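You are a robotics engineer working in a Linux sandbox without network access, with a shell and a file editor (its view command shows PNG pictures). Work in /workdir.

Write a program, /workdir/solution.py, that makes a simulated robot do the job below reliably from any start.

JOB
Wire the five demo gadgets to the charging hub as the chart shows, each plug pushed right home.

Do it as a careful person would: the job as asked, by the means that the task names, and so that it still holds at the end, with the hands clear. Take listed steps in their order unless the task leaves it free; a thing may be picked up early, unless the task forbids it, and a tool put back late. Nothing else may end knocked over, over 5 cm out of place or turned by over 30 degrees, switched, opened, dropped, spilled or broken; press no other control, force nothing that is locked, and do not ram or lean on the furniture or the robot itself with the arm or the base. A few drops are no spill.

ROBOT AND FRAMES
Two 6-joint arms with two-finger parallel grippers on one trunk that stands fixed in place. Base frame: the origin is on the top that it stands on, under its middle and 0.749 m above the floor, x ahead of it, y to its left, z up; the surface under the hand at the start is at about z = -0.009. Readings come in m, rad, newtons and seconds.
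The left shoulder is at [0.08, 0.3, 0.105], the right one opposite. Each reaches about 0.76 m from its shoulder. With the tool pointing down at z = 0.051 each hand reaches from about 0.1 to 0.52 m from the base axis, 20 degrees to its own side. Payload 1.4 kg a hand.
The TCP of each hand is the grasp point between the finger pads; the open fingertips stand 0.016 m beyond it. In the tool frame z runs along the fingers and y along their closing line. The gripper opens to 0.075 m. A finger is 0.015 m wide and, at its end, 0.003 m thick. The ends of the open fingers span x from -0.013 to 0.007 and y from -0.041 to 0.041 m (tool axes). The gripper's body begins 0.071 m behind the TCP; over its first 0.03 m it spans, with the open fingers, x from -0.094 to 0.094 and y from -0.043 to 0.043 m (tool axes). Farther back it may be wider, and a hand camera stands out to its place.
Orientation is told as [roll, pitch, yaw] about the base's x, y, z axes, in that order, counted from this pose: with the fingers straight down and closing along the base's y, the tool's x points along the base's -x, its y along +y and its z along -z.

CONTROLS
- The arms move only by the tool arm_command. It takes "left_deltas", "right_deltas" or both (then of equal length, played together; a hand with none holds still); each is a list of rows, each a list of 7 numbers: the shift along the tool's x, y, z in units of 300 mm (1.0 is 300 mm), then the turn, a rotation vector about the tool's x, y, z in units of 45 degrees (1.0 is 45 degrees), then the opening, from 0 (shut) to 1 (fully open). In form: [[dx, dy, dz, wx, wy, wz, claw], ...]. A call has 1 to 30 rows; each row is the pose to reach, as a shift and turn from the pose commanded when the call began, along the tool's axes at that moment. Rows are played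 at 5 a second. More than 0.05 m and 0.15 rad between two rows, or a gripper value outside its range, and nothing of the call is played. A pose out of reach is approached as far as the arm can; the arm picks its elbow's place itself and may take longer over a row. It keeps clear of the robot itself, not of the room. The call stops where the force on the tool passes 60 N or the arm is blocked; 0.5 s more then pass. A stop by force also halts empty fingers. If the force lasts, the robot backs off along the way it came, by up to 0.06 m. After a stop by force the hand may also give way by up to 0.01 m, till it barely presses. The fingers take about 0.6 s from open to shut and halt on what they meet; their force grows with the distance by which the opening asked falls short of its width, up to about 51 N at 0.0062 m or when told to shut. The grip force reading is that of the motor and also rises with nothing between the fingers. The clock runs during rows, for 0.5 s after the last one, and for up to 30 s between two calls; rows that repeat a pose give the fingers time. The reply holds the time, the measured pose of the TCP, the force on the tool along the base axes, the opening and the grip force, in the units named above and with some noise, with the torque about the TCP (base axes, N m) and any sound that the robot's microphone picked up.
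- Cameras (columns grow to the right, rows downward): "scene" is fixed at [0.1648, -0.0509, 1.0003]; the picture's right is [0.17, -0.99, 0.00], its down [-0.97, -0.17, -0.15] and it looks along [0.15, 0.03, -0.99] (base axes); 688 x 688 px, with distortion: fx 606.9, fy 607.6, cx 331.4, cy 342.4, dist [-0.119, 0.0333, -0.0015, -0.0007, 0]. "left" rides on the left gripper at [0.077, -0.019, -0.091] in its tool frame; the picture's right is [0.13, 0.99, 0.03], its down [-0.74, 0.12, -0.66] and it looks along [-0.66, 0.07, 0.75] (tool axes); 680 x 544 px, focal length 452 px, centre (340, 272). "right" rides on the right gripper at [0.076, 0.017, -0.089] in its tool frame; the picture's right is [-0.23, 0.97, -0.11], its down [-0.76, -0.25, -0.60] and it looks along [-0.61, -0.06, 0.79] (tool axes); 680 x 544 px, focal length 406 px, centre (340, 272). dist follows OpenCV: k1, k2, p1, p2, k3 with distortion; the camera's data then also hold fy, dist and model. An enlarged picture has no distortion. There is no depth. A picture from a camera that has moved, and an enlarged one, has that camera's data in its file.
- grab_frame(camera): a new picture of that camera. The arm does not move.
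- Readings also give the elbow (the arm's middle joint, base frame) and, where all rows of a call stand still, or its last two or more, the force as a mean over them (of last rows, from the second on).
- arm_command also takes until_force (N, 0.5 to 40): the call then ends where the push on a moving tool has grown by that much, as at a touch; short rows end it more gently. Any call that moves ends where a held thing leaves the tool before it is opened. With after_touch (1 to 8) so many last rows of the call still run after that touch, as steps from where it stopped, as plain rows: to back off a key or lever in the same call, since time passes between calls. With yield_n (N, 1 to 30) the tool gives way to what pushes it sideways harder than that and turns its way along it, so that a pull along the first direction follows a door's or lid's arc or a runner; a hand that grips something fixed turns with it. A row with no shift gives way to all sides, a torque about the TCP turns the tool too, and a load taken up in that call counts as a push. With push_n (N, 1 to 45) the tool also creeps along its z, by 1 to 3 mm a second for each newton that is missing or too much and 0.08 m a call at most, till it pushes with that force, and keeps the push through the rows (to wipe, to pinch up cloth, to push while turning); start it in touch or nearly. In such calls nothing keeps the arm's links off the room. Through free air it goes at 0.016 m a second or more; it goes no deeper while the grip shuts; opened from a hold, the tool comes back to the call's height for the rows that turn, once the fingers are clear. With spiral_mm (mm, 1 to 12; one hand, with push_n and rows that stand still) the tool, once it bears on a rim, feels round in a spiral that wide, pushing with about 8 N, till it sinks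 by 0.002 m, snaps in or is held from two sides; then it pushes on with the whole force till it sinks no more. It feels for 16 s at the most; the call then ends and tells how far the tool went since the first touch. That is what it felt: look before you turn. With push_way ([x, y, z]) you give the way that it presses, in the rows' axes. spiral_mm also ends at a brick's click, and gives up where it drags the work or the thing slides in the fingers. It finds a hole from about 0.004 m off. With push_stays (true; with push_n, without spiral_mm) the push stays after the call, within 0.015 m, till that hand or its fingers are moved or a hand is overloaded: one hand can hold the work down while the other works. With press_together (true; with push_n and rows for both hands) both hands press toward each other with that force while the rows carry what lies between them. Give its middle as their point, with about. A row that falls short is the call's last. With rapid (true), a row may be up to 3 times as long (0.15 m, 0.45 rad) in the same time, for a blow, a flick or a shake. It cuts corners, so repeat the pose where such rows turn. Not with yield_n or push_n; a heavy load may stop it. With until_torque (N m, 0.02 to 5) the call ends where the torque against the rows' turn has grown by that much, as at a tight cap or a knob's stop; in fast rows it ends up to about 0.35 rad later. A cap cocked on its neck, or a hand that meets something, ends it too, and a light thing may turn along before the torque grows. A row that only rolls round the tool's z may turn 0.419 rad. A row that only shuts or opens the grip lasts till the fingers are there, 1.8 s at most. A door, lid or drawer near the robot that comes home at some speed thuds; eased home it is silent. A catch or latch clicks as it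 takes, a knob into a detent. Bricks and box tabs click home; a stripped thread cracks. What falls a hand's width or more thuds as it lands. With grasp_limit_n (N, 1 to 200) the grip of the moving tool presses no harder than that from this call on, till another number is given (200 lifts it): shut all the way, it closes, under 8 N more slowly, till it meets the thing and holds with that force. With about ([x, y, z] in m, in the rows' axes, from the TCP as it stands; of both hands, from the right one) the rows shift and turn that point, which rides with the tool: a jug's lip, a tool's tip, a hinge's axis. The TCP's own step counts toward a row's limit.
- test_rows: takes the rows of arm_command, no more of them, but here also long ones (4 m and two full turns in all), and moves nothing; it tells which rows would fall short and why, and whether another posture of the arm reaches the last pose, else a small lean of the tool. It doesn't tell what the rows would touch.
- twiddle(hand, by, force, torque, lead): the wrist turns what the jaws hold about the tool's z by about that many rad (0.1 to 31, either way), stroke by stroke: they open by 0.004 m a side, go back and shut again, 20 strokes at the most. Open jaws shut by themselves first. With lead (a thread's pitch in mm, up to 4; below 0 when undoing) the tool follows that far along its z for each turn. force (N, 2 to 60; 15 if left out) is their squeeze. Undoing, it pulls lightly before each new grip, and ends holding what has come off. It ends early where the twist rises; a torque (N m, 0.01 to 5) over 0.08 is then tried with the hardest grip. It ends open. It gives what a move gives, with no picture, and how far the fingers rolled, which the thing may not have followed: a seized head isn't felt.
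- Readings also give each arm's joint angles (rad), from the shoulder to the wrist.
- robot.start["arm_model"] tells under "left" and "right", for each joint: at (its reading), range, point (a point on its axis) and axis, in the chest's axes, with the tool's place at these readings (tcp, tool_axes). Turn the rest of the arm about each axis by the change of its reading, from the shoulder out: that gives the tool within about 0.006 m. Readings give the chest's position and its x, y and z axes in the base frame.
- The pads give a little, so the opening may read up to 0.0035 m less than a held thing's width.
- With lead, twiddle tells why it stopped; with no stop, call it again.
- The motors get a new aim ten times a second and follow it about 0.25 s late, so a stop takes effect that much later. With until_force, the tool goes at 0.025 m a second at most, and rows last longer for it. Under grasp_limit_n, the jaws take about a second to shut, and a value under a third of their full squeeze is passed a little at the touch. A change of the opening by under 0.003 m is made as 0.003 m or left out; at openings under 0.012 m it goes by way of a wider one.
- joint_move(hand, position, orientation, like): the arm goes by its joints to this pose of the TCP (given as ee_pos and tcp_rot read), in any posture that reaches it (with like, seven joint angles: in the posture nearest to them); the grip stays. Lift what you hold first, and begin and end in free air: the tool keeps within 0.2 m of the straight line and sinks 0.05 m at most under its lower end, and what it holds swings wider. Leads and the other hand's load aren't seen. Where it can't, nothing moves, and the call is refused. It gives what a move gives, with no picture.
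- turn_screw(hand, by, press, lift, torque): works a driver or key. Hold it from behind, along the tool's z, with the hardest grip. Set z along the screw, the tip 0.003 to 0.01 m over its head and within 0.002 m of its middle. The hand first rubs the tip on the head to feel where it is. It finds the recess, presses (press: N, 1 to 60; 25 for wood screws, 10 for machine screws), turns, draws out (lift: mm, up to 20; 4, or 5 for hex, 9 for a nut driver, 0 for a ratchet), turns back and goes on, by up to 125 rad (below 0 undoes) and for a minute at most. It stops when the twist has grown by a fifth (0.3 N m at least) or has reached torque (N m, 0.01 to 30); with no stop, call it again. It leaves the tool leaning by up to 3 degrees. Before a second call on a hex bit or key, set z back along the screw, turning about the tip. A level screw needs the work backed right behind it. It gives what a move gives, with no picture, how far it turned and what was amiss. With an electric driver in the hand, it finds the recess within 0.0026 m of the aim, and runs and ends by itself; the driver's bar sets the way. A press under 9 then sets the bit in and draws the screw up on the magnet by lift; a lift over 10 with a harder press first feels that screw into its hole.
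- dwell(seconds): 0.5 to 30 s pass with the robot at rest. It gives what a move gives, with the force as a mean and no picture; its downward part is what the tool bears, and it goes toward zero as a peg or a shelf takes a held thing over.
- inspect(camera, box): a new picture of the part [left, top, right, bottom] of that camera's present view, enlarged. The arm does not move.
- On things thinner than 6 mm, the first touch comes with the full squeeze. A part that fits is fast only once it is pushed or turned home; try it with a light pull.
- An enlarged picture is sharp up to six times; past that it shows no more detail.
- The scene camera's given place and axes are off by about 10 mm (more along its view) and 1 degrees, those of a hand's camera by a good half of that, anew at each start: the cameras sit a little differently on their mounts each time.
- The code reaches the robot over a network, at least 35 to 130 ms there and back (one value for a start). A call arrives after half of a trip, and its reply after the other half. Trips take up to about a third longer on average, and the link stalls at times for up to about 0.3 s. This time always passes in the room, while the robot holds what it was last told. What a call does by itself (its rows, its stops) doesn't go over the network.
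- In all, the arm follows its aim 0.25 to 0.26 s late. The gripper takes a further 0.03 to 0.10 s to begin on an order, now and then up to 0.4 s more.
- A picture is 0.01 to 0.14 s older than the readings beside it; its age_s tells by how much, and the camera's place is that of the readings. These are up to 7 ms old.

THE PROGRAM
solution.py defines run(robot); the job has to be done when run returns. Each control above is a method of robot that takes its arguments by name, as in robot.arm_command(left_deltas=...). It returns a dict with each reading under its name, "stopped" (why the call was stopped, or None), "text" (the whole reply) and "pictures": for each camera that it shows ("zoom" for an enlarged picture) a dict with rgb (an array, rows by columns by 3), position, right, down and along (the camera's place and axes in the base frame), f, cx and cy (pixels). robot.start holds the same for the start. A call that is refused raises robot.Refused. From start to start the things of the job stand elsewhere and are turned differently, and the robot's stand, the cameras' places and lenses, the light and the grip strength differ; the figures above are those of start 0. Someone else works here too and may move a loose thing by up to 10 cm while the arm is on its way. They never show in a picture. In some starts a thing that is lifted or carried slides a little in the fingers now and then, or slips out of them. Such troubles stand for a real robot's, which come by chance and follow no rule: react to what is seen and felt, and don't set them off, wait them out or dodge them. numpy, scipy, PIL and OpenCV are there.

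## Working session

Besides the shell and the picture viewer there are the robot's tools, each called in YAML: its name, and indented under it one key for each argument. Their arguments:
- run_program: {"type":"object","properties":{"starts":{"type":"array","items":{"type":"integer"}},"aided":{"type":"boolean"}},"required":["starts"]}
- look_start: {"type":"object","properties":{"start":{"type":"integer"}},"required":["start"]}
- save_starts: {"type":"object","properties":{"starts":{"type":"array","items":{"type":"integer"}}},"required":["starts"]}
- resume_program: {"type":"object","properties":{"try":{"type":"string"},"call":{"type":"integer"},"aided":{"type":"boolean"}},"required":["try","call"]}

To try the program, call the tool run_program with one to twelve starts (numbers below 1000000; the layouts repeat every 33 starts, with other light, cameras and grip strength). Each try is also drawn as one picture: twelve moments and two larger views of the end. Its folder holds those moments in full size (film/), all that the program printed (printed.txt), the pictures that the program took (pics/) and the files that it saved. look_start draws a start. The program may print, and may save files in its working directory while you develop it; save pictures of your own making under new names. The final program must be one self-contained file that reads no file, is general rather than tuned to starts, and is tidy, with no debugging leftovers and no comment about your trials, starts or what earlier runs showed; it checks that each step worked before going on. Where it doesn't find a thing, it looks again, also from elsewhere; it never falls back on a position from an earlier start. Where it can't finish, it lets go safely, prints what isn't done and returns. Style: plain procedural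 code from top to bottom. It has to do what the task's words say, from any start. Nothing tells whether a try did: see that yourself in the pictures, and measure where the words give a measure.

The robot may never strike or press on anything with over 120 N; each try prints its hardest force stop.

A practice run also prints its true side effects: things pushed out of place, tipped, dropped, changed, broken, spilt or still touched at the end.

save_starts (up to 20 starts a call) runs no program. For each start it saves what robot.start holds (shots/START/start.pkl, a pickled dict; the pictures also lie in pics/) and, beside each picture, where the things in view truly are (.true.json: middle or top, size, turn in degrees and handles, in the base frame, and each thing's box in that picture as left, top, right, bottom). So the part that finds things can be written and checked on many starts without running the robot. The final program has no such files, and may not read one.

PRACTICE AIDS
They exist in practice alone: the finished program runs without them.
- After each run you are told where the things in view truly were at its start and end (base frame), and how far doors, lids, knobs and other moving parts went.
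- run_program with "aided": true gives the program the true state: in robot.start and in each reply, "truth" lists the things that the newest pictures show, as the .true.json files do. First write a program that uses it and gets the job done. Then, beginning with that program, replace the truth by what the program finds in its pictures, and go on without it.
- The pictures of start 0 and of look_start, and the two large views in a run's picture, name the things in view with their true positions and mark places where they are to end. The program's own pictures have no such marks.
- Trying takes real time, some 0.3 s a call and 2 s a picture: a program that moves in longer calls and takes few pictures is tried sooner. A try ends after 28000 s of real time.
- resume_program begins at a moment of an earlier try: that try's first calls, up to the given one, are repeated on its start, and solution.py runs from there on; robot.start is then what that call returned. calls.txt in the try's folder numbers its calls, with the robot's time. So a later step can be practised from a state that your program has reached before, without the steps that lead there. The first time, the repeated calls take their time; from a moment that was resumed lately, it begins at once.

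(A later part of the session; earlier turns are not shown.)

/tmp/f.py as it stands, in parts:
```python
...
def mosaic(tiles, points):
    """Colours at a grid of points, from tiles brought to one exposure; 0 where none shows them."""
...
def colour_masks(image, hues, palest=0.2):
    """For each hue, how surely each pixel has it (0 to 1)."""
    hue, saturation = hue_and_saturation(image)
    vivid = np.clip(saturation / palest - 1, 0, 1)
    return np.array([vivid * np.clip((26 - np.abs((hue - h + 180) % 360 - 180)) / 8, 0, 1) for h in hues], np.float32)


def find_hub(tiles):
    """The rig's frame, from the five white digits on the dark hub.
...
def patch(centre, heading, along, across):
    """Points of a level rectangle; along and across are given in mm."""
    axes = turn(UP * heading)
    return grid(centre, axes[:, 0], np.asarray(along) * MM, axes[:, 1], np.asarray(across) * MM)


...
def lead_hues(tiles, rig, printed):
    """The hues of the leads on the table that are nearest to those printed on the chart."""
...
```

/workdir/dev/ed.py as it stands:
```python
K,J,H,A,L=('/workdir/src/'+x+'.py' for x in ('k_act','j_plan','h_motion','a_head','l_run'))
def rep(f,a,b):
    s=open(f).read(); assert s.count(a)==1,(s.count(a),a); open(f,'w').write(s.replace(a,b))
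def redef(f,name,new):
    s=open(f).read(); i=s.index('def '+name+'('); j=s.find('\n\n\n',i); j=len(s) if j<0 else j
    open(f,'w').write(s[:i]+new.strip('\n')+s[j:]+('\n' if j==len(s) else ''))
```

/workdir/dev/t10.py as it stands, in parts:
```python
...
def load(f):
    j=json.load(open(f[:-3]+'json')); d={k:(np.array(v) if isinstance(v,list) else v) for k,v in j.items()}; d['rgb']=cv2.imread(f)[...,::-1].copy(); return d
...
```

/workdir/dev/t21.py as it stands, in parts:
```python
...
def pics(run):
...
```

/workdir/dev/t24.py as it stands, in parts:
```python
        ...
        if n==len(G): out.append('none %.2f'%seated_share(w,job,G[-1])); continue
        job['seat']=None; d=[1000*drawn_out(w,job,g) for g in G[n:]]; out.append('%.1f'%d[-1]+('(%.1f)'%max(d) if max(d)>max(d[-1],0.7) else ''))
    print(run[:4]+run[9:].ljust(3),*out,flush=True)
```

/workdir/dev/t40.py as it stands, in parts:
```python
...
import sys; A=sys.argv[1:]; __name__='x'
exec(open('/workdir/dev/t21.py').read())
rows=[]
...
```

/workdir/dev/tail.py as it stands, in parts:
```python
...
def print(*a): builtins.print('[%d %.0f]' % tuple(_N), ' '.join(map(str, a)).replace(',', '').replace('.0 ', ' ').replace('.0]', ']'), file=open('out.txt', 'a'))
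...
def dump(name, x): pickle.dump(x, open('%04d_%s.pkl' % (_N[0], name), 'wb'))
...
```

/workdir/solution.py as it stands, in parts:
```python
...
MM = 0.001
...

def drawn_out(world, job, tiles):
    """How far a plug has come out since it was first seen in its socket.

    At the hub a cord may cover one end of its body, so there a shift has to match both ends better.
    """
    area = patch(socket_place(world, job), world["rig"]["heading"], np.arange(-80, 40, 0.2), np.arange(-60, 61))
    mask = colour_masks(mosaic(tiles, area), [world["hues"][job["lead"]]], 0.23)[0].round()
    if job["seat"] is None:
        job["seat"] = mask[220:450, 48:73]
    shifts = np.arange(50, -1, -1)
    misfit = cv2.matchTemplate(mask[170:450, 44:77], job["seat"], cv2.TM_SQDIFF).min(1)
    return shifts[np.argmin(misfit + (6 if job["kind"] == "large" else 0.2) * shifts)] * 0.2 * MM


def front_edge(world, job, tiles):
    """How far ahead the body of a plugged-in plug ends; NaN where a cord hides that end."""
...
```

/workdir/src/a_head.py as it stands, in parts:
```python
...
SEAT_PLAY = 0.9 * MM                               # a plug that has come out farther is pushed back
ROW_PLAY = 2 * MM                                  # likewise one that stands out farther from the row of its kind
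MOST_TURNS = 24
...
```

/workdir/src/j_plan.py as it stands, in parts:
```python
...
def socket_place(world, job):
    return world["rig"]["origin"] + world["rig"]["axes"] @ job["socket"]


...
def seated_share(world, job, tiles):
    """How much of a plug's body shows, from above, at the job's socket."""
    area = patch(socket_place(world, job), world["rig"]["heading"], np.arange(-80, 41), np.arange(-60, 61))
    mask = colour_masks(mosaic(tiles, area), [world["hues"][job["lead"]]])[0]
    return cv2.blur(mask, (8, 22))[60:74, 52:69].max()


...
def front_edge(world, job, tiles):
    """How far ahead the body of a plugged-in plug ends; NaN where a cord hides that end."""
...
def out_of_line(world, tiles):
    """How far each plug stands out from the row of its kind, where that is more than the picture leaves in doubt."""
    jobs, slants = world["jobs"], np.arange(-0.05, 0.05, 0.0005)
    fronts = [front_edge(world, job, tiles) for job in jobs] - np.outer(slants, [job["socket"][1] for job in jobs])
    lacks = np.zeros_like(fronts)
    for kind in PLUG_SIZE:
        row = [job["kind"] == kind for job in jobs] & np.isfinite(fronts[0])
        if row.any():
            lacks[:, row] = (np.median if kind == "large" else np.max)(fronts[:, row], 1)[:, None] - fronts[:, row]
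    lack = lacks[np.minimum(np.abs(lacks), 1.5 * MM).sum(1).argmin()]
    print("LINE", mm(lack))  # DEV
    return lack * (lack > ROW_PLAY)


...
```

```bash
cd /workdir && cat dev/xprobe.py; cat build.sh; grep -h PROBE runs/070_start12[6]/out.txt runs/070_start137/out.txt | sed -E 's/\(\[[^)]*\)//g' | cut -c1-120; grep -n -A12 'def wound_up' solution.py; grep -n -A10 'def through' solution.py; grep -n -A8 'def set_fingers' solution.py; grep -h -E '  firm' runs/071_*/out.txt | awk '{print $4}' | tr -d '[' | sort -n | tr '\n' ' '
```

```text
_P = {}
def probe(tag):
    world, arm, job = _P['at']
    name = '%s %s plug' % (COL[job['lead']], job['kind'])
    world['robot'].truth.pop(name, None)
    pic = look(arm, socket_place(world, job) - 0.01 * world['rig']['axes'][:, 0], 1.6)
    if tag in 'AE': dump('probe' + tag, pic)
    t = world['robot'].truth.get(name)
    ax = world['rig']['axes']
    if t: _P.setdefault('t0', np.array(t['centre']))
    _P.setdefault('h0', place_of(arm, FINGERTIP))
    _P['log'].append('%s %s h%.1f f%.0f' % (tag, '%.1f' % mm((np.array(t['centre']) - _P['t0']) @ ax[:, 0]) if t else '?', mm((place_of(arm, FINGERTIP) - _P['h0']) @ ax[:, 0]), arm['force'] @ ax[:, 0]))
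    if tag in 'AE': _P['log'].append(str(tru(world, job)))

def seat_firmly(world, arm, job):
    _P.clear(); _P.update(at=(world, arm, job), log=[])
    rest, inward = arm["aim"], world["rig"]["axes"][:, 0]
    probe('A')
    play(arm, through([rest] + [wound_up(arm, rest, FINGERTIP, force * inward) for force in FIRM_PUSH[:4]]))
    probe('B')
    play(arm, through([arm["aim"]] + [wound_up(arm, rest, FINGERTIP, force * inward) for force in FIRM_PUSH[4:]]))
    probe('C')
    job.update(done=True, hold=(arm, arm["p"], arm["R"]), seat=None)

def let_go(arm):
    set_fingers(arm, max(arm["gap"] + 0.01, 0.016))
    if _P: probe('D')
    move(arm, arm["aim"][0] - 0.03 * arm["aim"][1][:, 2], step=0.01)
    if _P:
        probe('E'); job = _P['at'][2]; print('PROBE', COL[job['lead']], job['kind'], *_P['log']); _P.clear()
#!/bin/bash
# usage: build.sh [experiment]  -> dev build
python3 - "$@" <<'P'
import glob,sys
fs=sorted(glob.glob('/workdir/src/*.py'))+['/workdir/dev/'+x+'.py' for x in sys.argv[1:]]+['/workdir/dev/tail.py']
s='\n\n\n'.join(open(f).read().strip('\n') for f in fs)+'\n'
compile(s,'solution.py','exec'); open('/workdir/solution.py','w').write(s)
P
[258 301] PROBE yellow large A 0 h0 f-1  B 0 h1.8 f-4 C 0 h-0.8 f0 D 0 h0.1 f-0 E 0 h-13.6 f1 
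[329 383] PROBE yellow round A 0 h0 f-2  B 0 h1.7 f-7 C 0 h0.3 f-0 D 0 h0.6 f-2 E 0 h-16.7 f1 
[377 439] PROBE blue large A 0 h0 f-2  B 0 h2.3 f-7 C 0 h0.7 f0 D 0 h0.8 f-1 E 0 h-14.6 f2 
[490 560] PROBE green large A 0 h0 f-1  B 0 h1.8 f-5 C 0 h-0 f-1 D 0 h0.9 f-0 E 0 h-14.7 f1 
[873 976] PROBE green round A 0 h0 f-1  B 0 h2.3 f-5 C 0 h-0.3 f-1 D 0 h0.7 f-1 E 0 h-16.2 f-1 
[1018 1104] PROBE purple small A 0 h0 f-2  B 0 h1.6 f-8 C 0 h0.2 f-3 D 0 h0.1 f-1 E 0 h-18.1 f-0 
[1064 1156] PROBE purple large A 0 h0 f-0  B 0 h1 f-6 C 0 h0 f-3 D 0 h0.3 f-1 E 0 h-15 f1 
[1249 1277] PROBE blue small A 0 h0 f0  B 0 h1.6 f-7 C 0 h0.2 f-1 D 0 h0.7 f-1 E 0 h-18.1 f1 
[1370 1384] PROBE red large A 0 h0 f0  B 0 h1.9 f-5 C 0 h-0.1 f-1 D 0 h-0.3 f-1 E 0 h-14.3 f1 
[1412 1434] PROBE red small A 0 h0 f2  B 0 h1.2 f-5 C 0 h0 f1 D 0 h1.3 f0 E 0 h-18.8 f1 
[236 244] PROBE yellow large A 0 h0 f0  B 0 h1.3 f-6 C 0 h0.1 f0 D 0 h0.2 f-1 E 0 h-13.3 f1 
[334 348] PROBE yellow round A 0 h0 f-1  B 0 h1.2 f-7 C 0 h-0.1 f-1 D 0 h-0.1 f-1 E 0 h-17.2 f-0 
[377 402] PROBE green large A 0 h0 f-0  B 0 h1.4 f-6 C 0 h0.3 f-0 D 0 h0.1 f-1 E 0 h-15.7 f1 
[418 452] PROBE blue large A 0 h0 f0  B 0 h0.9 f-6 C 0 h-0.3 f1 D 0 h0.1 f-1 E 0 h-15.8 f0 
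[713 729] PROBE green round A 0 h0 f1  B 0 h1.2 f-6 C 0 h0.3 f-2 D 0 h0.7 f-0 E 0 h-16.1 f0 
[762 794] PROBE blue small A 0 h0 f0  B 0 h2.1 f-6 C 0 h0.1 f-2 D 0 h0 f-1 E 0 h-17.8 f0 
[851 902] PROBE purple small A 0 h0 f-2  B -6 h-6.5 f-3 C 0 h0.3 f-4 D 0 h8.8 f-1 E 0 h-8.2 f-1 
[894 956] PROBE purple large A 0 h0 f-6  B 0 h0.7 f-12 C 0 h0.1 f-6 D 0 h3.1 f-3 E 0 h-4.2 f0 
[943 1021] PROBE red large A 0 h0 f-7  B 0 h0.8 f-13 C 0 h-0 f-8 D 0 h4.4 f-3 E 0 h-2.2 f1 
[1020 1111] PROBE red small A 0 h0 f1  B 0 h1.1 f-3 C 0 h-0.7 f1 D 0 h-0.6 f0 E 0 h-20.8 f1 
987:def wound_up(arm, pose, point, force):
988-    """The aim that winds up the joints' springs so that a point of the tool, held at this pose, pushes so hard."""
989-    q = joint_angles(arm, *pose)
990-    if q is None:
991-        return pose
992-    places = np.array([chain(tool_pose(arm, q + change), (point, np.eye(3)))[0] for change in 1e-5 * np.eye(8, 7)])
993-    levers = (places[:7] - places[7]) / 1e-5
994-    low, high = arm["range"].T
995-    return tool_pose(arm, np.clip(q + levers @ force / JOINT_STIFFNESS, low + 0.02, high - 0.02))
996-
997-
998-def through(poses):
999-    return [pose for start, end in zip(poses, poses[1:]) for pose in line(start, end, 0.025)]
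998:def through(poses):
999-    return [pose for start, end in zip(poses, poses[1:]) for pose in line(start, end, 0.025)]
1000-
1001-
1002-def poke(arm, pose, tip, way):
1003-    """Back off, run in to the pose and lean on what is there. Returns how far the tip ends from its place."""
1004-    p, R = pose[0] + arm["lag"], pose[1]
1005-    run_in = [(p - way * back * MM, R) for back in (16, 16, 10, 5, 2, 0)]
1006-    play(arm, through([arm["aim"]] + run_in + [wound_up(arm, (p, R), tip, force * way) for force in (1, 2)]))
1007-    error = place_of(arm, tip) - pose[0] - R @ tip
1008-    arm["lag"] = arm["lag"] - 0.55 * np.clip(error - way * (error @ way), -0.004, 0.004)
1708:def set_fingers(arm, opening):
1709-    play(arm, [arm["aim"]] * 3, opening)
1710-
1711-
1712-def pinch(arm, width):
1713-    """Close the fingers on a thing so wide. A rolled hand rests on one finger, and gets time to sink as they close."""
1714-    if abs(arm["aim"][1][2, 1]) > 0.1:
1715-        set_fingers(arm, width + 0.002)
1716-    set_fingers(arm, 0)
-0.6 -0.5 -0.4 -0.4 -0.4 -0.3 -0.2 -0.2 -0.2 -0.2 -0.2 -0.1 -0.1 -0.1 -0.1 -0.1 -0 -0 -0 -0 -0 -0 -0 0 0 0 0 0 0 0 0 0 0 0 0 0.1 0.1 0.1 0.1 0.1 0.1 0.1 0.1 0.1 0.1 0.1 0.1 0.2 0.2 0.2 0.2 0.2 0.2 0.2 0.3 0.3 0.3 0.3 0.3 0.3 0.4 0.4 0.4 0.4 0.4 0.4 0.5 0.5 0.5 0.5 0.5 0.6 0.6 0.7 0.7 0.8 0.9 1 1 1.2 
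```

```bash
cd /workdir && cat > dev/t41.py <<'EOF'
"""t41.py RUN.. : cache own/other masks round each hub plug in each look"""
import sys,pickle,os; A=sys.argv[1:]; __name__='x'
exec(open('/workdir/dev/t21.py').read())
os.makedirs('/tmp/m41',exist_ok=True)
for run in A:
    if os.path.exists('/tmp/m41/'+run): continue
    G=pics(run); rig=find_hub(G[0]); hues=lead_hues(G[0],rig,[45,0,130,220,280]); w={'rig':rig,'hues':hues}
    G=[g for g in G[1:] if len(g)>1]; out=[]
    for k in range(5):
        job={'lead':k,'socket':np.array([0,(2-k)*rig['pitch'],0.019]),'kind':'large'}
        n=len(G)
        while n>0 and seated_share(w,job,G[n-1])>0.5: n-=1
        area = patch(socket_place(w, job), rig["heading"], np.arange(-80, 40, 0.2), np.arange(-60, 61)); S=[]
        for g in G[n:]:
            m=colour_masks(mosaic(g,area),hues,0.23).round()[:,150:470,40:81]
            S.append((m[k].astype(bool),np.delete(m,k,0).max(0).astype(bool),front_edge(w,job,g)))
        out.append(S)
    pickle.dump(out,open('/tmp/m41/'+run,'wb'))
EOF
(timeout 560 python3 dev/t41.py $(ls runs | grep -E '^(074|073|069)_') & timeout 560 python3 dev/t41.py $(ls runs | grep -E '^(072|071|063|068)_'); wait); ls /tmp/m41 | wc -l
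cat > dev/t42.py <<'EOF'
import pickle,glob,numpy as np,cv2
sh=np.arange(50,-1,-1)
def old(a,b):
    m=cv2.matchTemplate(b[0][20:300,4:37].astype('f4'),a[0][70:300,8:33].astype('f4'),cv2.TM_SQDIFF).min(1)
    return sh[np.argmin(m+6*sh)]*0.2
def signed(a): return (a[0]*2.0-1).astype('f4')*(1-cv2.dilate(a[1].astype('u1'),np.ones((11,3))))
def new(a,b):
    A,B=signed(a)[70:300,8:33],signed(b)[20:300,4:37]
    m=((cv2.matchTemplate(abs(B),abs(A),cv2.TM_CCORR)-cv2.matchTemplate(B,A,cv2.TM_CCORR))/2).min(1)
    return sh[np.argmin(m+6*sh)]*0.2
for f in sorted(glob.glob('/tmp/m41/*')):
    for k,S in enumerate(pickle.load(open(f,'rb'))):
        if not S: continue
        o=[old(S[0],s) for s in S]; n=[new(S[0],s) for s in S]
        if max(o[-4:]+n[-4:])>0.7: print(f[9:12],f[18:],k,'old',*['%.1f'%x for x in o[-5:]],'| new',*['%.1f'%x for x in n[-5:]],'| edge',*['%.1f'%(1000*(S[0][2]-s[2])) for s in S[-5:]])
EOF
python3 dev/t42.py
```

```text
79
063 75 3 old 0.0 0.0 0.0 0.8 1.0 | new 0.0 0.0 0.0 0.0 0.0 | edge nan nan nan nan nan
063 81 0 old 1.2 1.0 1.0 1.0 1.2 | new 1.2 1.0 1.0 1.0 1.2 | edge 1.2 1.2 1.2 1.2 1.4
063 81 3 old 1.0 1.0 1.0 0.8 1.2 | new 1.2 1.0 1.0 0.8 1.2 | edge 1.2 1.4 1.4 1.2 1.4
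068 108 1 old 0.0 2.4 | new 0.0 0.0 | edge 0.0 0.0
068 95 1 old 1.2 0.2 0.4 1.8 1.0 | new 0.0 0.0 0.0 0.0 0.0 | edge 0.0 0.0 0.0 0.0 0.0
069 124 0 old 0.4 0.4 0.4 0.6 0.8 | new 0.4 0.4 0.4 0.6 0.8 | edge 0.0 0.0 0.0 0.2 0.2
069 137 2 old 1.2 1.0 1.2 0.8 0.4 | new 1.0 0.8 1.0 0.2 0.0 | edge 0.8 0.8 0.8 0.8 -9.0
073 222 1 old 0.0 0.8 | new 0.0 0.0 | edge 0.0 0.0
074 224 0 old 0.6 0.8 0.6 0.6 0.6 | new 0.6 0.8 0.6 0.6 0.6 | edge 0.6 0.6 0.6 0.4 0.4
074 224 3 old 2.2 2.2 1.6 0.8 1.2 | new 0.2 0.4 1.0 0.0 0.8 | edge 0.2 0.2 0.8 0.8 0.8
074 227 1 old 1.0 0.8 0.6 0.8 0.0 | new 0.0 0.0 0.0 0.0 0.8 | edge 0.0 0.0 0.0 0.0 0.6
```

```bash
cd /workdir && F=$(grep -l 'def drawn_out' src/*.py) && echo $F && grep -n -A16 'def drawn_out' $F | grep DEV; python3 - "$F" <<'EOF'
import sys
exec(open('dev/ed.py').read())
redef(sys.argv[1] if sys.argv[1].startswith('/') else '/workdir/'+sys.argv[1],'drawn_out','''def drawn_out(world, job, tiles):
    """How far a plug has come out since it was first seen in its socket.

    At the hub cords may lie over it: there, what other leads hide is left out, and a shift has to match much better.
    """
    area = patch(socket_place(world, job), world["rig"]["heading"], np.arange(-80, 40, 0.2), np.arange(-60, 61))
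    masks, at_hub = colour_masks(mosaic(tiles, area), world["hues"], 0.23).round(), job["kind"] == "large"
    hidden = cv2.dilate(np.delete(masks, job["lead"], 0).max(0), np.ones((11, 3))) * at_hub
    votes = ((2 * masks[job["lead"]] - 1) * (1 - hidden))[170:450, 44:77]
    if job["seat"] is None:
        job["seat"] = votes[50:, 4:-4]
    seen, agreeing = (cv2.matchTemplate(votes ** power, job["seat"] ** power, cv2.TM_CCORR) for power in (2, 1))
    shifts, misfit = np.arange(50, -1, -1), (seen - agreeing).min(1) / 2
    return shifts[np.argmin(misfit + (6 if at_hub else 0.2) * shifts)] * 0.2 * MM
''')
EOF
./final.sh && python3 dev/lint.py solution.py; diff solution.py dev/snap/074/solution_final.txt | grep -c '^[<>]'; head -5 dev/t21.py | cut -c1-160; python3 dev/t24.py 074_start224 074_start227 073_start214 063_start86 068_start108; cat dev/t36.py; for r in 063 068 069 071 072 073 074; do python3 dev/t36.py $r; done
```

```text
src/j_plan.py
14
"""t21.py RUN.. : hub plugs' depth in each overhead look of a run without dumps"""
exec(open('/workdir/dev/env.py').read())
def pics(run):
    out=[]
    for f in sorted(glob.glob(f'/workdir/runs/{run}/pics/*_zoom.json'),key=lambda f:int(f.split('/')[-1].split('_')[0])):
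074_224 0.6(0.8) 0.0 0.0 0.8(1.0) 0.0 0.4(1.2) 0.0 0.6 0.6(1.2) 0.2
074_227 0.0 0.8 0.0 0.0 0.0 0.4 0.0 0.0 0.2 0.0
073_214 0.2 0.0 0.2 0.2 0.2 1.0 0.0 0.0 0.2 0.0
063_86  0.0 0.0 0.2 0.0 0.0 0.2 0.0 2.0(2.2) 0.2 0.0
068_108 0.0 0.0 0.0 0.0 0.0 0.2 0.0 0.2 0.0 0.0
import sys,os,builtins; __name__='x'
exec(open('/workdir/dev/env.py').read())
for f in sorted(glob.glob('/workdir/tmp/last_*')):
    rig,hues,g=pickle.load(open(f,'rb')); jobs=[]
    for k,socket in [(k,[0,(2-k)*rig['pitch'],0.019]) for k in range(5)]+[(k,[0.061,v*0.104,0.066]) for k,v in enumerate((1,2,-1,0,-2))]:
        jobs.append({'lead':k,'socket':np.array(socket),'kind':'large' if not socket[0] else 'round' if k in(0,2) else 'small'})
    L=[]
    def print(*a): L.extend(a[1:])
    out_of_line({'rig':rig,'hues':hues,'jobs':jobs},g)
    if max(L[0])>1.3 and (not sys.argv[1:] or sys.argv[1] in f): builtins.print(f[18:-4],L[0])
063_start75 [-6.4, 0.0, 1.6, -1.6, 1.8, 0.0, 0.2, 0.0, 0.0, 0.6]
068_start100 [-2.3, -0.2, 0.1, 0.0, 0.1, 0.4, 3.0, 0.0, 0.0, 0.0]
069_start124 [4.0, 0.0, -0.2, -0.4, 1.7, 0.0, 6.0, 0.0, 0.0, 0.2]
069_start126 [-4.1, 2.9, 0.0, 0.1, -0.3, 0.6, 0.0, 0.0, 0.0, 0.0]
069_start137 [-0.0, 0.0, -8.8, 0.0, 0.0, 0.0, 0.4, 7.2, 0.0, 4.2]
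072_start203 [-5.2, -0.2, 0.4, 0.0, 0.2, 0.4, 0.0, 0.0, 0.0, 1.4]
073_start214 [-0.3, 0.0, 0.5, 0.0, -0.0, 1.8, 0.6, 0.0, 0.0, 0.0]
074_start227 [-0.3, 0.4, 0.0, -0.6, 0.7, 1.8, 0.0, 0.0, 0.0, 0.0]
```

```bash
cd /workdir && python3 - <<'EOF'
exec(open('dev/ed.py').read())
rep('/workdir/src/a_head.py','''ROW_PLAY = 2 * MM                                  # likewise one that stands out farther from the row of its kind''',
'''ROW_PLAY = {"large": 2 * MM, "small": 1.5 * MM, "round": 1.5 * MM}         # likewise one so far out of its row''')
rep('/workdir/src/j_plan.py','return lack * (lack > ROW_PLAY)','return lack * (lack > [ROW_PLAY[job["kind"]] for job in jobs])')
EOF
./final.sh && python3 dev/lint.py solution.py; diff solution.py dev/snap/074/solution_final.txt | grep '^<' | cut -c1-125; grep -c ROW_PLAY solution.py; python3 dev/t36.py 074; mkdir -p dev/snap/075 && cp src/*.py dev/snap/075/ && cp solution.py dev/snap/075/solution_final.txt
```

```text
< ROW_PLAY = {"large": 2 * MM, "small": 1.5 * MM, "round": 1.5 * MM}         # likewise one so far out of its row
<     At the hub cords may lie over it: there, what other leads hide is left out, and a shift has to match much better.
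<     masks, at_hub = colour_masks(mosaic(tiles, area), world["hues"], 0.23).round(), job["kind"] == "large"
<     hidden = cv2.dilate(np.delete(masks, job["lead"], 0).max(0), np.ones((11, 3))) * at_hub
<     votes = ((2 * masks[job["lead"]] - 1) * (1 - hidden))[170:450, 44:77]
<         job["seat"] = votes[50:, 4:-4]
<     seen, agreeing = (cv2.matchTemplate(votes ** power, job["seat"] ** power, cv2.TM_CCORR) for power in (2, 1))
<     shifts, misfit = np.arange(50, -1, -1), (seen - agreeing).min(1) / 2
<     return shifts[np.argmin(misfit + (6 if at_hub else 0.2) * shifts)] * 0.2 * MM
<     return lack * (lack > [ROW_PLAY[job["kind"]] for job in jobs])
2
074_start227 [-0.3, 0.4, 0.0, -0.6, 0.7, 1.8, 0.0, 0.0, 0.0, 0.0]
```

run_program:
  starts: [257,260,266,271,276,279,282,284,288,296,300,307]

```text
start 257: the program ran to its end; ended at 780 s after 668 calls; force stops 0; side effects: none; picture: runs/075_start257/film.png
truly, at the start (base frame, m): yellow lead middle [0.314, 0.092, 0.002]; yellow large plug middle [0.325, 0.248, 0.004], turned 33.0 degrees; yellow round plug middle [0.29, -0.073, 0.005], turned -171.0 degrees; red lead middle [0.171, -0.015, 0.002]; red large plug middle [0.187, 0.139, 0.004], turned -31.0 degrees; red small plug middle [0.149, -0.178, 0.004], turned 157.0 degrees; green lead middle [0.363, -0.079, 0.002]; green large plug middle [0.326, 0.077, 0.004], turned 46.0 degrees; green round plug middle [0.324, -0.218, 0.005], turned 135.0 degrees; blue lead middle [0.225, -0.097, 0.002]; blue large plug middle [0.248, 0.072, 0.004], turned -7.0 degrees; blue small plug middle [0.207, -0.266, 0.004], turned 172.0 degrees; purple lead middle [0.227, 0.075, 0.002]; purple large plug middle [0.21, 0.233, 0.004], turned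 33.0 degrees; purple small plug middle [0.206, -0.092, 0.004], turned 179.0 degrees; camera module middle [0.366, -0.422, 0.014], turned -92.0 degrees
truly, at the end (base frame, m): yellow lead middle [0.313, 0.067, 0.028]; yellow large plug middle [0.358, 0.087, 0.019], turned -92.0 degrees; yellow round plug middle [0.419, 0.105, 0.066], turned -92.0 degrees; red lead middle [0.318, 0.119, 0.051]; red large plug middle [0.356, 0.046, 0.018], turned -93.0 degrees; red small plug middle [0.422, 0.209, 0.066], turned -92.0 degrees; green lead middle [0.306, -0.032, 0.032]; green large plug middle [0.354, 0.004, 0.019], turned -93.0 degrees; green round plug middle [0.41, -0.102, 0.066], turned -94.0 degrees; blue lead middle [0.303, -0.042, 0.03]; blue large plug middle [0.352, -0.037, 0.019], turned -93.0 degrees; blue small plug middle [0.413, 0.0, 0.065], turned -89.0 degrees; purple lead middle [0.295, -0.155, 0.028]; purple large plug middle [0.351, -0.079, 0.019], turned -92.0 degrees; purple small plug middle [0.405, -0.206, 0.066], turned -92.0 degrees; chassis middle [0.24, -0.547, 0.01], turned -81.0 degrees

start 260: the program ran to its end; ended at 772 s after 608 calls; force stops 0; side effects: none; picture: runs/075_start260/film.png
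truly, at the start (base frame, m): yellow lead middle [0.332, 0.068, 0.0]; yellow large plug middle [0.322, 0.229, 0.001], turned 33.0 degrees; yellow round plug middle [0.304, -0.099, 0.002], turned 161.0 degrees; red lead middle [0.16, -0.137, -0.001]; red large plug middle [0.099, 0.019, 0.001], turned -2.0 degrees; red small plug middle [0.242, -0.286, 0.001], turned -157.0 degrees; green lead middle [0.334, -0.081, -0.001]; green large plug middle [0.329, 0.09, 0.001], turned -1.0 degrees; green round plug middle [0.342, -0.254, 0.002], turned -179.0 degrees; blue lead middle [0.234, -0.051, -0.001]; blue large plug middle [0.177, 0.107, 0.001], turned 30.0 degrees; blue small plug middle [0.281, -0.21, 0.001], turned -162.0 degrees; purple lead middle [0.232, 0.098, 0.0]; purple large plug middle [0.202, 0.263, 0.001], turned 15.0 degrees; purple small plug middle [0.18, -0.048, 0.001], turned 125.0 degrees; front cover middle [0.309, -0.468, 0.006], turned -112.0 degrees
truly, at the end (base frame, m): yellow lead middle [0.333, 0.023, 0.026]; yellow large plug middle [0.359, 0.059, 0.016], turned -88.0 degrees; yellow round plug middle [0.418, 0.079, 0.063], turned -89.0 degrees; red lead middle [0.307, 0.11, 0.04]; red large plug middle [0.36, 0.017, 0.016], turned -89.0 degrees; red small plug middle [0.416, 0.183, 0.063], turned -88.0 degrees; green lead middle [0.31, -0.093, 0.017]; green large plug middle [0.36, -0.026, 0.016], turned -90.0 degrees; green round plug middle [0.423, -0.13, 0.063], turned -86.0 degrees; blue lead middle [0.309, -0.04, 0.023]; blue large plug middle [0.362, -0.069, 0.016], turned -89.0 degrees; blue small plug middle [0.421, -0.025, 0.062], turned -89.0 degrees; purple lead middle [0.312, -0.189, 0.025]; purple large plug middle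 [0.363, -0.112, 0.016], turned -89.0 degrees; purple small plug middle [0.426, -0.233, 0.062], turned -88.0 degrees; chassis middle [0.27, -0.562, 0.007], turned -129.0 degrees

start 266: the program ran to its end; ended at 1023 s after 815 calls; force stops 0; side effects: none; picture: runs/075_start266/film.png
truly, at the start (base frame, m): yellow lead middle [0.332, -0.044, -0.004]; yellow large plug middle [0.357, 0.098, -0.003], turned 25.0 degrees; yellow round plug middle [0.228, -0.166, -0.002], turned 157.0 degrees; red lead middle [0.149, -0.094, -0.005]; red large plug middle [0.137, 0.066, -0.003], turned 26.0 degrees; red small plug middle [0.174, -0.238, -0.003], turned -123.0 degrees; green lead middle [0.319, -0.115, -0.003]; green large plug middle [0.343, 0.019, -0.003], turned 14.0 degrees; green round plug middle [0.28, -0.27, -0.002], turned 170.0 degrees; blue lead middle [0.348, -0.199, -0.005]; blue large plug middle [0.271, -0.052, -0.003], turned 32.0 degrees; blue small plug middle [0.371, -0.363, -0.003], turned 176.0 degrees; purple lead middle [0.192, -0.018, -0.003]; purple large plug middle [0.292, 0.113, -0.003], turned -45.0 degrees; purple small plug middle [0.17, -0.175, -0.003], turned -166.0 degrees; wiring chart middle [0.62, -0.149, 0.206], turned -97.0 degrees
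truly, at the end (base frame, m): yellow lead middle [0.362, -0.063, 0.019]; yellow large plug middle [0.378, -0.043, 0.011], turned -95.0 degrees; yellow round plug middle [0.441, -0.027, 0.058], turned -95.0 degrees; red lead middle [0.339, 0.025, 0.024]; red large plug middle [0.374, -0.083, 0.011], turned -96.0 degrees; red small plug middle [0.448, 0.077, 0.059], turned -95.0 degrees; green lead middle [0.32, -0.198, 0.024]; green large plug middle [0.37, -0.124, 0.011], turned -95.0 degrees; green round plug middle [0.422, -0.234, 0.058], turned 12.0 degrees; blue lead middle [0.321, -0.152, 0.034]; blue large plug middle [0.367, -0.165, 0.012], turned -95.0 degrees; blue small plug middle [0.429, -0.13, 0.059], turned -96.0 degrees; purple lead middle [0.302, -0.281, 0.022]; purple large plug middle [0.363, -0.206, 0.011], turned -95.0 degrees; purple small plug middle [0.409, -0.337, 0.058], turned -95.0 degrees; front cover middle [0.26, -0.56, 0.002], turned -96.0 degrees

start 271: the program ran to its end; ended at 1001 s after 819 calls; force stops 0; side effects: none; picture: runs/075_start271/film.png
truly, at the start (base frame, m): yellow lead middle [0.385, 0.111, -0.002]; yellow large plug middle [0.386, 0.26, -0.002], turned 50.0 degrees; yellow round plug middle [0.383, -0.055, 0.0], turned -164.0 degrees; red lead middle [0.169, -0.021, -0.004]; red large plug middle [0.131, 0.144, -0.002], turned 17.0 degrees; red small plug middle [0.231, -0.178, -0.002], turned -160.0 degrees; green lead middle [0.4, -0.062, -0.003]; green large plug middle [0.352, 0.102, -0.002], turned 17.0 degrees; green round plug middle [0.449, -0.229, 0.0], turned -164.0 degrees; blue lead middle [0.319, 0.015, -0.004]; blue large plug middle [0.271, 0.166, -0.002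], turned 40.0 degrees; blue small plug middle [0.286, -0.146, -0.002], turned 156.0 degrees; purple lead middle [0.329, 0.003, -0.002]; purple large plug middle [0.225, 0.101, -0.002], turned 89.0 degrees; purple small plug middle [0.336, -0.156, -0.002], turned 159.0 degrees; camera module middle [0.483, -0.424, 0.009], turned -82.0 degrees
truly, at the end (base frame, m): yellow lead middle [0.32, 0.075, 0.032]; yellow large plug middle [0.379, 0.076, 0.013], turned -82.0 degrees; yellow round plug middle [0.434, 0.104, 0.061], turned -81.0 degrees; red lead middle [0.325, 0.128, 0.025]; red large plug middle [0.385, 0.035, 0.013], turned -83.0 degrees; red small plug middle [0.421, 0.207, 0.06], turned -80.0 degrees; green lead middle [0.354, -0.098, 0.022]; green large plug middle [0.391, -0.008, 0.013], turned -81.0 degrees; green round plug middle [0.463, -0.103, 0.061], turned -79.0 degrees; blue lead middle [0.366, -0.053, 0.026]; blue large plug middle [0.397, -0.049, 0.013], turned -83.0 degrees; blue small plug middle [0.451, 0.001, 0.06], turned -80.0 degrees; purple lead middle [0.373, -0.138, 0.02]; purple large plug middle [0.404, -0.091, 0.013], turned -82.0 degrees; purple small plug middle [0.481, -0.204, 0.06], turned -82.0 degrees; front cover middle [0.364, -0.456, 0.004], turned -84.0 degrees

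start 276: the program ran to its end; ended at 938 s after 756 calls; force stops 0; side effects: none; picture: runs/075_start276/film.png
truly, at the start (base frame, m): yellow lead middle [0.287, 0.136, 0.0]; yellow large plug middle [0.276, 0.306, 0.001], turned -2.0 degrees; yellow round plug middle [0.334, -0.026, 0.006], turned -156.0 degrees; red lead middle [0.341, -0.108, 0.001]; red large plug middle [0.341, 0.063, 0.001], turned 2.0 degrees; red small plug middle [0.345, -0.279, 0.002], turned -177.0 degrees; green lead middle [0.315, 0.043, 0.0]; green large plug middle [0.285, 0.211, 0.001], turned 3.0 degrees; green round plug middle [0.367, -0.12, 0.003], turned -163.0 degrees; blue lead middle [0.257, -0.041, 0.0]; blue large plug middle [0.246, 0.128, 0.001], turned 10.0 degrees; blue small plug middle [0.273, -0.207, 0.002], turned -161.0 degrees; purple lead middle [0.132, 0.121, 0.0]; purple large plug middle [0.178, 0.281, 0.001], turned -13.0 degrees; purple small plug middle [0.141, -0.042, 0.002], turned -170.0 degrees; camera module middle [0.426, -0.385, 0.012], turned -84.0 degrees
truly, at the end (base frame, m): yellow lead middle [0.298, 0.107, 0.02]; yellow large plug middle [0.34, 0.118, 0.017], turned -84.0 degrees; yellow round plug middle [0.401, 0.144, 0.063], turned -84.0 degrees; red lead middle [0.313, 0.129, 0.045]; red large plug middle [0.345, 0.076, 0.016], turned 96.0 degrees; red small plug middle [0.387, 0.247, 0.063], turned 97.0 degrees; green lead middle [0.325, 0.01, 0.047]; green large plug middle [0.35, 0.034, 0.016], turned -84.0 degrees; green round plug middle [0.424, -0.063, 0.063], turned -79.0 degrees; blue lead middle [0.308, 0.041, 0.035]; blue large plug middle [0.353, -0.008, 0.017], turned -87.0 degrees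; blue small plug middle [0.41, 0.04, 0.063], turned -83.0 degrees; purple lead middle [0.316, -0.133, 0.023]; purple large plug middle [0.358, -0.05, 0.017], turned -84.0 degrees; purple small plug middle [0.432, -0.166, 0.063], turned -84.0 degrees; chassis middle [0.317, -0.502, 0.008], turned -78.0 degrees

start 279: the program ran to its end; ended at 789 s after 655 calls; force stops 0; side effects: none; picture: runs/075_start279/film.png
truly, at the start (base frame, m): yellow lead middle [0.311, -0.009, -0.001]; yellow large plug middle [0.293, 0.155, 0.001], turned 8.0 degrees; yellow round plug middle [0.278, -0.173, 0.002], turned 161.0 degrees; red lead middle [0.145, 0.009, -0.001]; red large plug middle [0.228, 0.121, 0.001], turned -86.0 degrees; red small plug middle [0.163, -0.152, 0.001], turned -163.0 degrees; green lead middle [0.321, -0.084, 0.0]; green large plug middle [0.387, 0.071, 0.001], turned -30.0 degrees; green round plug middle [0.313, -0.25, 0.002], turned -171.0 degrees; blue lead middle [0.238, -0.113, -0.001]; blue large plug middle [0.288, 0.044, 0.001], turned -24.0 degrees; blue small plug middle [0.265, -0.268, 0.001], turned -161.0 degrees; purple lead middle [0.359, -0.119, -0.001]; purple large plug middle [0.405, 0.042, 0.001], turned -7.0 degrees; purple small plug middle [0.36, -0.269, 0.001], turned -144.0 degrees; camera module middle [0.346, -0.48, 0.011], turned -100.0 degrees
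truly, at the end (base frame, m): yellow lead middle [0.357, 0.068, 0.023]; yellow large plug middle [0.402, 0.029, 0.016], turned -99.0 degrees; yellow round plug middle [0.468, 0.036, 0.062], turned -100.0 degrees; red lead middle [0.364, 0.093, 0.035]; red large plug middle [0.395, -0.014, 0.016], turned -100.0 degrees; red small plug middle [0.483, 0.138, 0.063], turned -99.0 degrees; green lead middle [0.328, -0.11, 0.019]; green large plug middle [0.387, -0.056, 0.016], turned -101.0 degrees; green round plug middle [0.433, -0.169, 0.062], turned -100.0 degrees; blue lead middle [0.332, -0.095, 0.034]; blue large plug middle [0.38, -0.099, 0.016], turned -100.0 degrees; blue small plug middle [0.448, -0.067, 0.062], turned -99.0 degrees; purple lead middle [0.31, -0.207, 0.023]; purple large plug middle [0.373, -0.141, 0.016], turned -100.0 degrees; purple small plug middle [0.412, -0.271, 0.062], turned -100.0 degrees; front cover middle [0.219, -0.482, 0.006], turned -128.0 degrees

start 282: the program ran to its end; ended at 1083 s after 989 calls; force stops 0; side effects: none; picture: runs/075_start282/film.png
truly, at the start (base frame, m): yellow lead middle [0.318, 0.07, 0.002]; yellow large plug middle [0.286, 0.239, 0.004], turned 11.0 degrees; yellow round plug middle [0.345, -0.099, 0.005], turned -175.0 degrees; red lead middle [0.167, 0.013, 0.002]; red large plug middle [0.13, 0.177, 0.004], turned 1.0 degrees; red small plug middle [0.154, -0.144, 0.004], turned 147.0 degrees; green lead middle [0.31, -0.095, 0.004]; green large plug middle [0.364, 0.061, 0.005], turned 0.0 degrees; green round plug middle [0.289, -0.243, 0.005], turned -135.0 degrees; blue lead middle [0.365, -0.156, 0.002]; blue large plug middle [0.352, 0.015, 0.004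], turned -2.0 degrees; blue small plug middle [0.392, -0.324, 0.004], turned -170.0 degrees; purple lead middle [0.203, 0.075, 0.002]; purple large plug middle [0.248, 0.234, 0.004], turned -11.0 degrees; purple small plug middle [0.249, -0.064, 0.004], turned -130.0 degrees; camera module middle [0.365, -0.43, 0.015], turned -93.0 degrees
truly, at the end (base frame, m): yellow lead middle [0.323, 0.055, 0.025]; yellow large plug middle [0.359, 0.084, 0.02], turned -92.0 degrees; yellow round plug middle [0.425, 0.097, 0.065], turned -93.0 degrees; red lead middle [0.313, 0.141, 0.039]; red large plug middle [0.357, 0.041, 0.02], turned -93.0 degrees; red small plug middle [0.427, 0.201, 0.066], turned -93.0 degrees; green lead middle [0.301, -0.071, 0.022]; green large plug middle [0.355, -0.003, 0.019], turned -94.0 degrees; green round plug middle [0.414, -0.111, 0.065], turned -92.0 degrees; blue lead middle [0.323, -0.068, 0.032]; blue large plug middle [0.353, -0.047, 0.02], turned -93.0 degrees; blue small plug middle [0.416, -0.007, 0.066], turned -92.0 degrees; purple lead middle [0.295, -0.164, 0.028]; purple large plug middle [0.35, -0.091, 0.02], turned -93.0 degrees; purple small plug middle [0.406, -0.214, 0.066], turned -92.0 degrees; chassis middle [0.222, -0.536, 0.011], turned -91.0 degrees

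start 284: the program ran to its end; ended at 1273 s after 1013 calls; force stops 0; side effects: none; picture: runs/075_start284/film.png
truly, at the start (base frame, m): yellow lead middle [0.295, 0.061, -0.004]; yellow large plug middle [0.275, 0.231, -0.003], turned 7.0 degrees; yellow round plug middle [0.313, -0.11, -0.001], turned -176.0 degrees; red lead middle [0.226, -0.143, -0.004]; red large plug middle [0.154, 0.012, -0.003], turned 25.0 degrees; red small plug middle [0.297, -0.298, -0.003], turned -155.0 degrees; green lead middle [0.327, -0.005, -0.004]; green large plug middle [0.33, 0.166, -0.003], turned -2.0 degrees; green round plug middle [0.32, -0.177, -0.001], turned 173.0 degrees; blue lead middle [0.213, -0.02, -0.002]; blue large plug middle [0.218, 0.15, -0.003], turned 0.0 degrees; blue small plug middle [0.216, -0.19, -0.003], turned -174.0 degrees; purple lead middle [0.226, 0.054, -0.001]; purple large plug middle [0.247, 0.214, -0.001], turned -14.0 degrees; purple small plug middle [0.277, -0.082, -0.001], turned -153.0 degrees; camera module middle [0.394, -0.415, 0.008], turned -87.0 degrees
truly, at the end (base frame, m): yellow lead middle [0.296, 0.076, 0.014]; yellow large plug middle [0.335, 0.093, 0.012], turned -89.0 degrees; yellow round plug middle [0.396, 0.115, 0.059], turned -86.0 degrees; red lead middle [0.283, 0.139, 0.039]; red large plug middle [0.338, 0.05, 0.012], turned -87.0 degrees; red small plug middle [0.389, 0.219, 0.06], turned -86.0 degrees; green lead middle [0.305, -0.086, 0.018]; green large plug middle [0.341, 0.008, 0.013], turned -87.0 degrees; green round plug middle [0.407, -0.093, 0.059], turned -84.0 degrees; blue lead middle [0.305, 0.009, 0.015]; blue large plug middle [0.343, -0.034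, 0.012], turned -87.0 degrees; blue small plug middle [0.4, 0.011, 0.059], turned -85.0 degrees; purple lead middle [0.299, -0.146, 0.037]; purple large plug middle [0.345, -0.076, 0.013], turned 94.0 degrees; purple small plug middle [0.412, -0.196, 0.059], turned 93.0 degrees; front cover middle [0.264, -0.448, 0.003], turned -52.0 degrees

start 288: the program ran to its end; ended at 956 s after 776 calls; force stops 0; side effects: none; picture: runs/075_start288/film.png
truly, at the start (base frame, m): yellow lead middle [0.223, 0.05, -0.007]; yellow large plug middle [0.265, 0.21, -0.005], turned -18.0 degrees; yellow round plug middle [0.207, -0.112, -0.004], turned 163.0 degrees; red lead middle [0.121, 0.013, -0.007]; red large plug middle [0.194, 0.149, -0.005], turned -47.0 degrees; red small plug middle [0.172, -0.122, -0.005], turned -131.0 degrees; green lead middle [0.345, -0.004, -0.006]; green large plug middle [0.427, 0.145, -0.005], turned -29.0 degrees; green round plug middle [0.268, -0.157, -0.003], turned 153.0 degrees; blue lead middle [0.292, -0.105, -0.006]; blue large plug middle [0.366, 0.048, -0.002], turned -24.0 degrees; blue small plug middle [0.213, -0.256, -0.005], turned 153.0 degrees; purple lead middle [0.361, 0.054, -0.006]; purple large plug middle [0.374, 0.224, -0.005], turned -5.0 degrees; purple small plug middle [0.345, -0.116, -0.005], turned 172.0 degrees; camera module middle [0.309, -0.436, 0.005], turned -102.0 degrees
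truly, at the end (base frame, m): yellow lead middle [0.353, 0.047, 0.01]; yellow large plug middle [0.383, 0.066, 0.009], turned -102.0 degrees; yellow round plug middle [0.447, 0.076, 0.056], turned -102.0 degrees; red lead middle [0.354, 0.138, 0.023]; red large plug middle [0.375, 0.026, 0.009], turned -102.0 degrees; red small plug middle [0.466, 0.178, 0.057], turned -102.0 degrees; green lead middle [0.318, -0.057, 0.022]; green large plug middle [0.367, -0.014, 0.009], turned -102.0 degrees; green round plug middle [0.405, -0.128, 0.057], turned -58.0 degrees; blue lead middle [0.313, -0.051, 0.019]; blue large plug middle [0.359, -0.054, 0.009], turned -102.0 degrees; blue small plug middle [0.424, -0.026, 0.057], turned -99.0 degrees; purple lead middle [0.307, -0.148, 0.024]; purple large plug middle [0.35, -0.094, 0.009], turned -102.0 degrees; purple small plug middle [0.382, -0.23, 0.056], turned -100.0 degrees; chassis middle [0.147, -0.545, 0.002], turned -105.0 degrees

start 296: the program ran to its end; ended at 870 s after 699 calls; force stops 0; side effects: none; picture: runs/075_start296/film.png
truly, at the start (base frame, m): yellow lead middle [0.275, 0.215, -0.007]; yellow large plug middle [0.218, 0.37, -0.006], turned 37.0 degrees; yellow round plug middle [0.295, 0.043, -0.004], turned -173.0 degrees; red lead middle [0.238, 0.114, -0.007]; red large plug middle [0.219, 0.282, -0.006], turned 2.0 degrees; red small plug middle [0.262, -0.053, -0.006], turned -170.0 degrees; green lead middle [0.286, 0.052, -0.007]; green large plug middle [0.254, 0.22, -0.006], turned 11.0 degrees; green round plug middle [0.318, -0.119, -0.004], turned -169.0 degrees; blue lead middle [0.235, -0.034, -0.008]; blue large plug middle [0.18, 0.127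, -0.006], turned 19.0 degrees; blue small plug middle [0.29, -0.196, -0.006], turned -161.0 degrees; purple lead middle [0.098, 0.069, -0.008]; purple large plug middle [0.161, 0.224, -0.006], turned -13.0 degrees; purple small plug middle [0.09, -0.09, -0.006], turned -159.0 degrees; camera module middle [0.426, -0.289, 0.004], turned -77.0 degrees
truly, at the end (base frame, m): yellow lead middle [0.272, 0.163, 0.029]; yellow large plug middle [0.279, 0.198, 0.009], turned -77.0 degrees; yellow round plug middle [0.33, 0.232, 0.058], turned -77.0 degrees; red lead middle [0.239, 0.213, 0.041]; red large plug middle [0.289, 0.158, 0.009], turned -77.0 degrees; red small plug middle [0.307, 0.333, 0.056], turned -76.0 degrees; green lead middle [0.261, 0.038, 0.013]; green large plug middle [0.298, 0.117, 0.009], turned -77.0 degrees; green round plug middle [0.378, 0.029, 0.057], turned -75.0 degrees; blue lead middle [0.259, 0.061, 0.028]; blue large plug middle [0.308, 0.078, 0.009], turned -77.0 degrees; blue small plug middle [0.356, 0.131, 0.056], turned -76.0 degrees; purple lead middle [0.283, -0.048, 0.021]; purple large plug middle [0.317, 0.037, 0.01], turned -76.0 degrees; purple small plug middle [0.404, -0.071, 0.056], turned -77.0 degrees; chassis middle [0.343, -0.452, 0.001], turned -83.0 degrees

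start 300: the program ran to its end; ended at 828 s after 687 calls; force stops 0; side effects: none; picture: runs/075_start300/film.png
truly, at the start (base frame, m): yellow lead middle [0.303, 0.149, -0.003]; yellow large plug middle [0.362, 0.309, -0.003], turned -14.0 degrees; yellow round plug middle [0.267, -0.01, -0.001], turned -169.0 degrees; red lead middle [0.127, -0.075, -0.005]; red large plug middle [0.134, 0.094, -0.003], turned -3.0 degrees; red small plug middle [0.11, -0.243, -0.003], turned 165.0 degrees; green lead middle [0.289, -0.074, -0.005]; green large plug middle [0.311, 0.096, -0.003], turned -11.0 degrees; green round plug middle [0.28, -0.246, -0.002], turned 178.0 degrees; blue lead middle [0.315, 0.065, -0.005]; blue large plug middle [0.276, 0.217, -0.002], turned 50.0 degrees; blue small plug middle [0.29, -0.101, -0.003], turned 174.0 degrees; purple lead middle [0.161, 0.011, -0.005]; purple large plug middle [0.156, 0.183, -0.003], turned 2.0 degrees; purple small plug middle [0.166, -0.159, -0.003], turned -179.0 degrees; camera module middle [0.306, -0.405, 0.008], turned -95.0 degrees
truly, at the end (base frame, m): yellow lead middle [0.273, 0.11, 0.028]; yellow large plug middle [0.322, 0.109, 0.013], turned -97.0 degrees; yellow round plug middle [0.387, 0.119, 0.059], turned -94.0 degrees; red lead middle [0.279, 0.165, 0.03]; red large plug middle [0.318, 0.066, 0.013], turned -96.0 degrees; red small plug middle [0.395, 0.222, 0.06], turned -94.0 degrees; green lead middle [0.257, -0.04, 0.017]; green large plug middle [0.314, 0.022, 0.012], turned -95.0 degrees; green round plug middle [0.368, -0.088, 0.059], turned -95.0 degrees; blue lead middle [0.294, 0.017, 0.02]; blue large plug middle [0.31, -0.022, 0.013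], turned -95.0 degrees; blue small plug middle [0.376, 0.016, 0.059], turned -94.0 degrees; purple lead middle [0.247, -0.137, 0.022]; purple large plug middle [0.306, -0.066, 0.013], turned -95.0 degrees; purple small plug middle [0.356, -0.192, 0.058], turned -95.0 degrees; chassis middle [0.158, -0.524, 0.004], turned -108.0 degrees

start 307: the program ran to its end; ended at 1081 s after 932 calls; force stops 0; side effects: none; picture: runs/075_start307/film.png
truly, at the start (base frame, m): yellow lead middle [0.343, 0.072, -0.001]; yellow large plug middle [0.354, 0.242, 0.0], turned -4.0 degrees; yellow round plug middle [0.332, -0.098, 0.001], turned 176.0 degrees; red lead middle [0.261, -0.104, 0.001]; red large plug middle [0.156, -0.009, 0.001], turned 94.0 degrees; red small plug middle [0.327, -0.251, 0.001], turned -131.0 degrees; green lead middle [0.346, 0.054, 0.001]; green large plug middle [0.28, 0.208, 0.0], turned 27.0 degrees; green round plug middle [0.363, -0.11, 0.002], turned 169.0 degrees; blue lead middle [0.405, -0.107, -0.001]; blue large plug middle [0.381, 0.05, 0.0], turned -14.0 degrees; blue small plug middle [0.436, -0.27, 0.001], turned 175.0 degrees; purple lead middle [0.227, -0.024, 0.0]; purple large plug middle [0.182, 0.109, 0.003], turned -20.0 degrees; purple small plug middle [0.323, -0.162, 0.001], turned -141.0 degrees; front cover middle [0.4, -0.439, 0.006], turned -107.0 degrees
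truly, at the end (base frame, m): yellow lead middle [0.345, 0.07, 0.022]; yellow large plug middle [0.378, 0.1, 0.015], turned -81.0 degrees; yellow round plug middle [0.436, 0.132, 0.061], turned -81.0 degrees; red lead middle [0.34, 0.124, 0.034]; red large plug middle [0.384, 0.06, 0.015], turned -82.0 degrees; red small plug middle [0.416, 0.234, 0.061], turned 100.0 degrees; green lead middle [0.353, -0.057, 0.017]; green large plug middle [0.39, 0.02, 0.015], turned -81.0 degrees; green round plug middle [0.468, -0.073, 0.061], turned -81.0 degrees; blue lead middle [0.352, -0.023, 0.029]; blue large plug middle [0.397, -0.02, 0.015], turned 99.0 degrees; blue small plug middle [0.448, 0.028, 0.063], turned -79.0 degrees; purple lead middle [0.368, -0.143, 0.028]; purple large plug middle [0.403, -0.061, 0.015], turned -81.0 degrees; purple small plug middle [0.481, -0.176, 0.062], turned -81.0 degrees; chassis middle [0.398, -0.566, 0.007], turned -78.0 degrees
```

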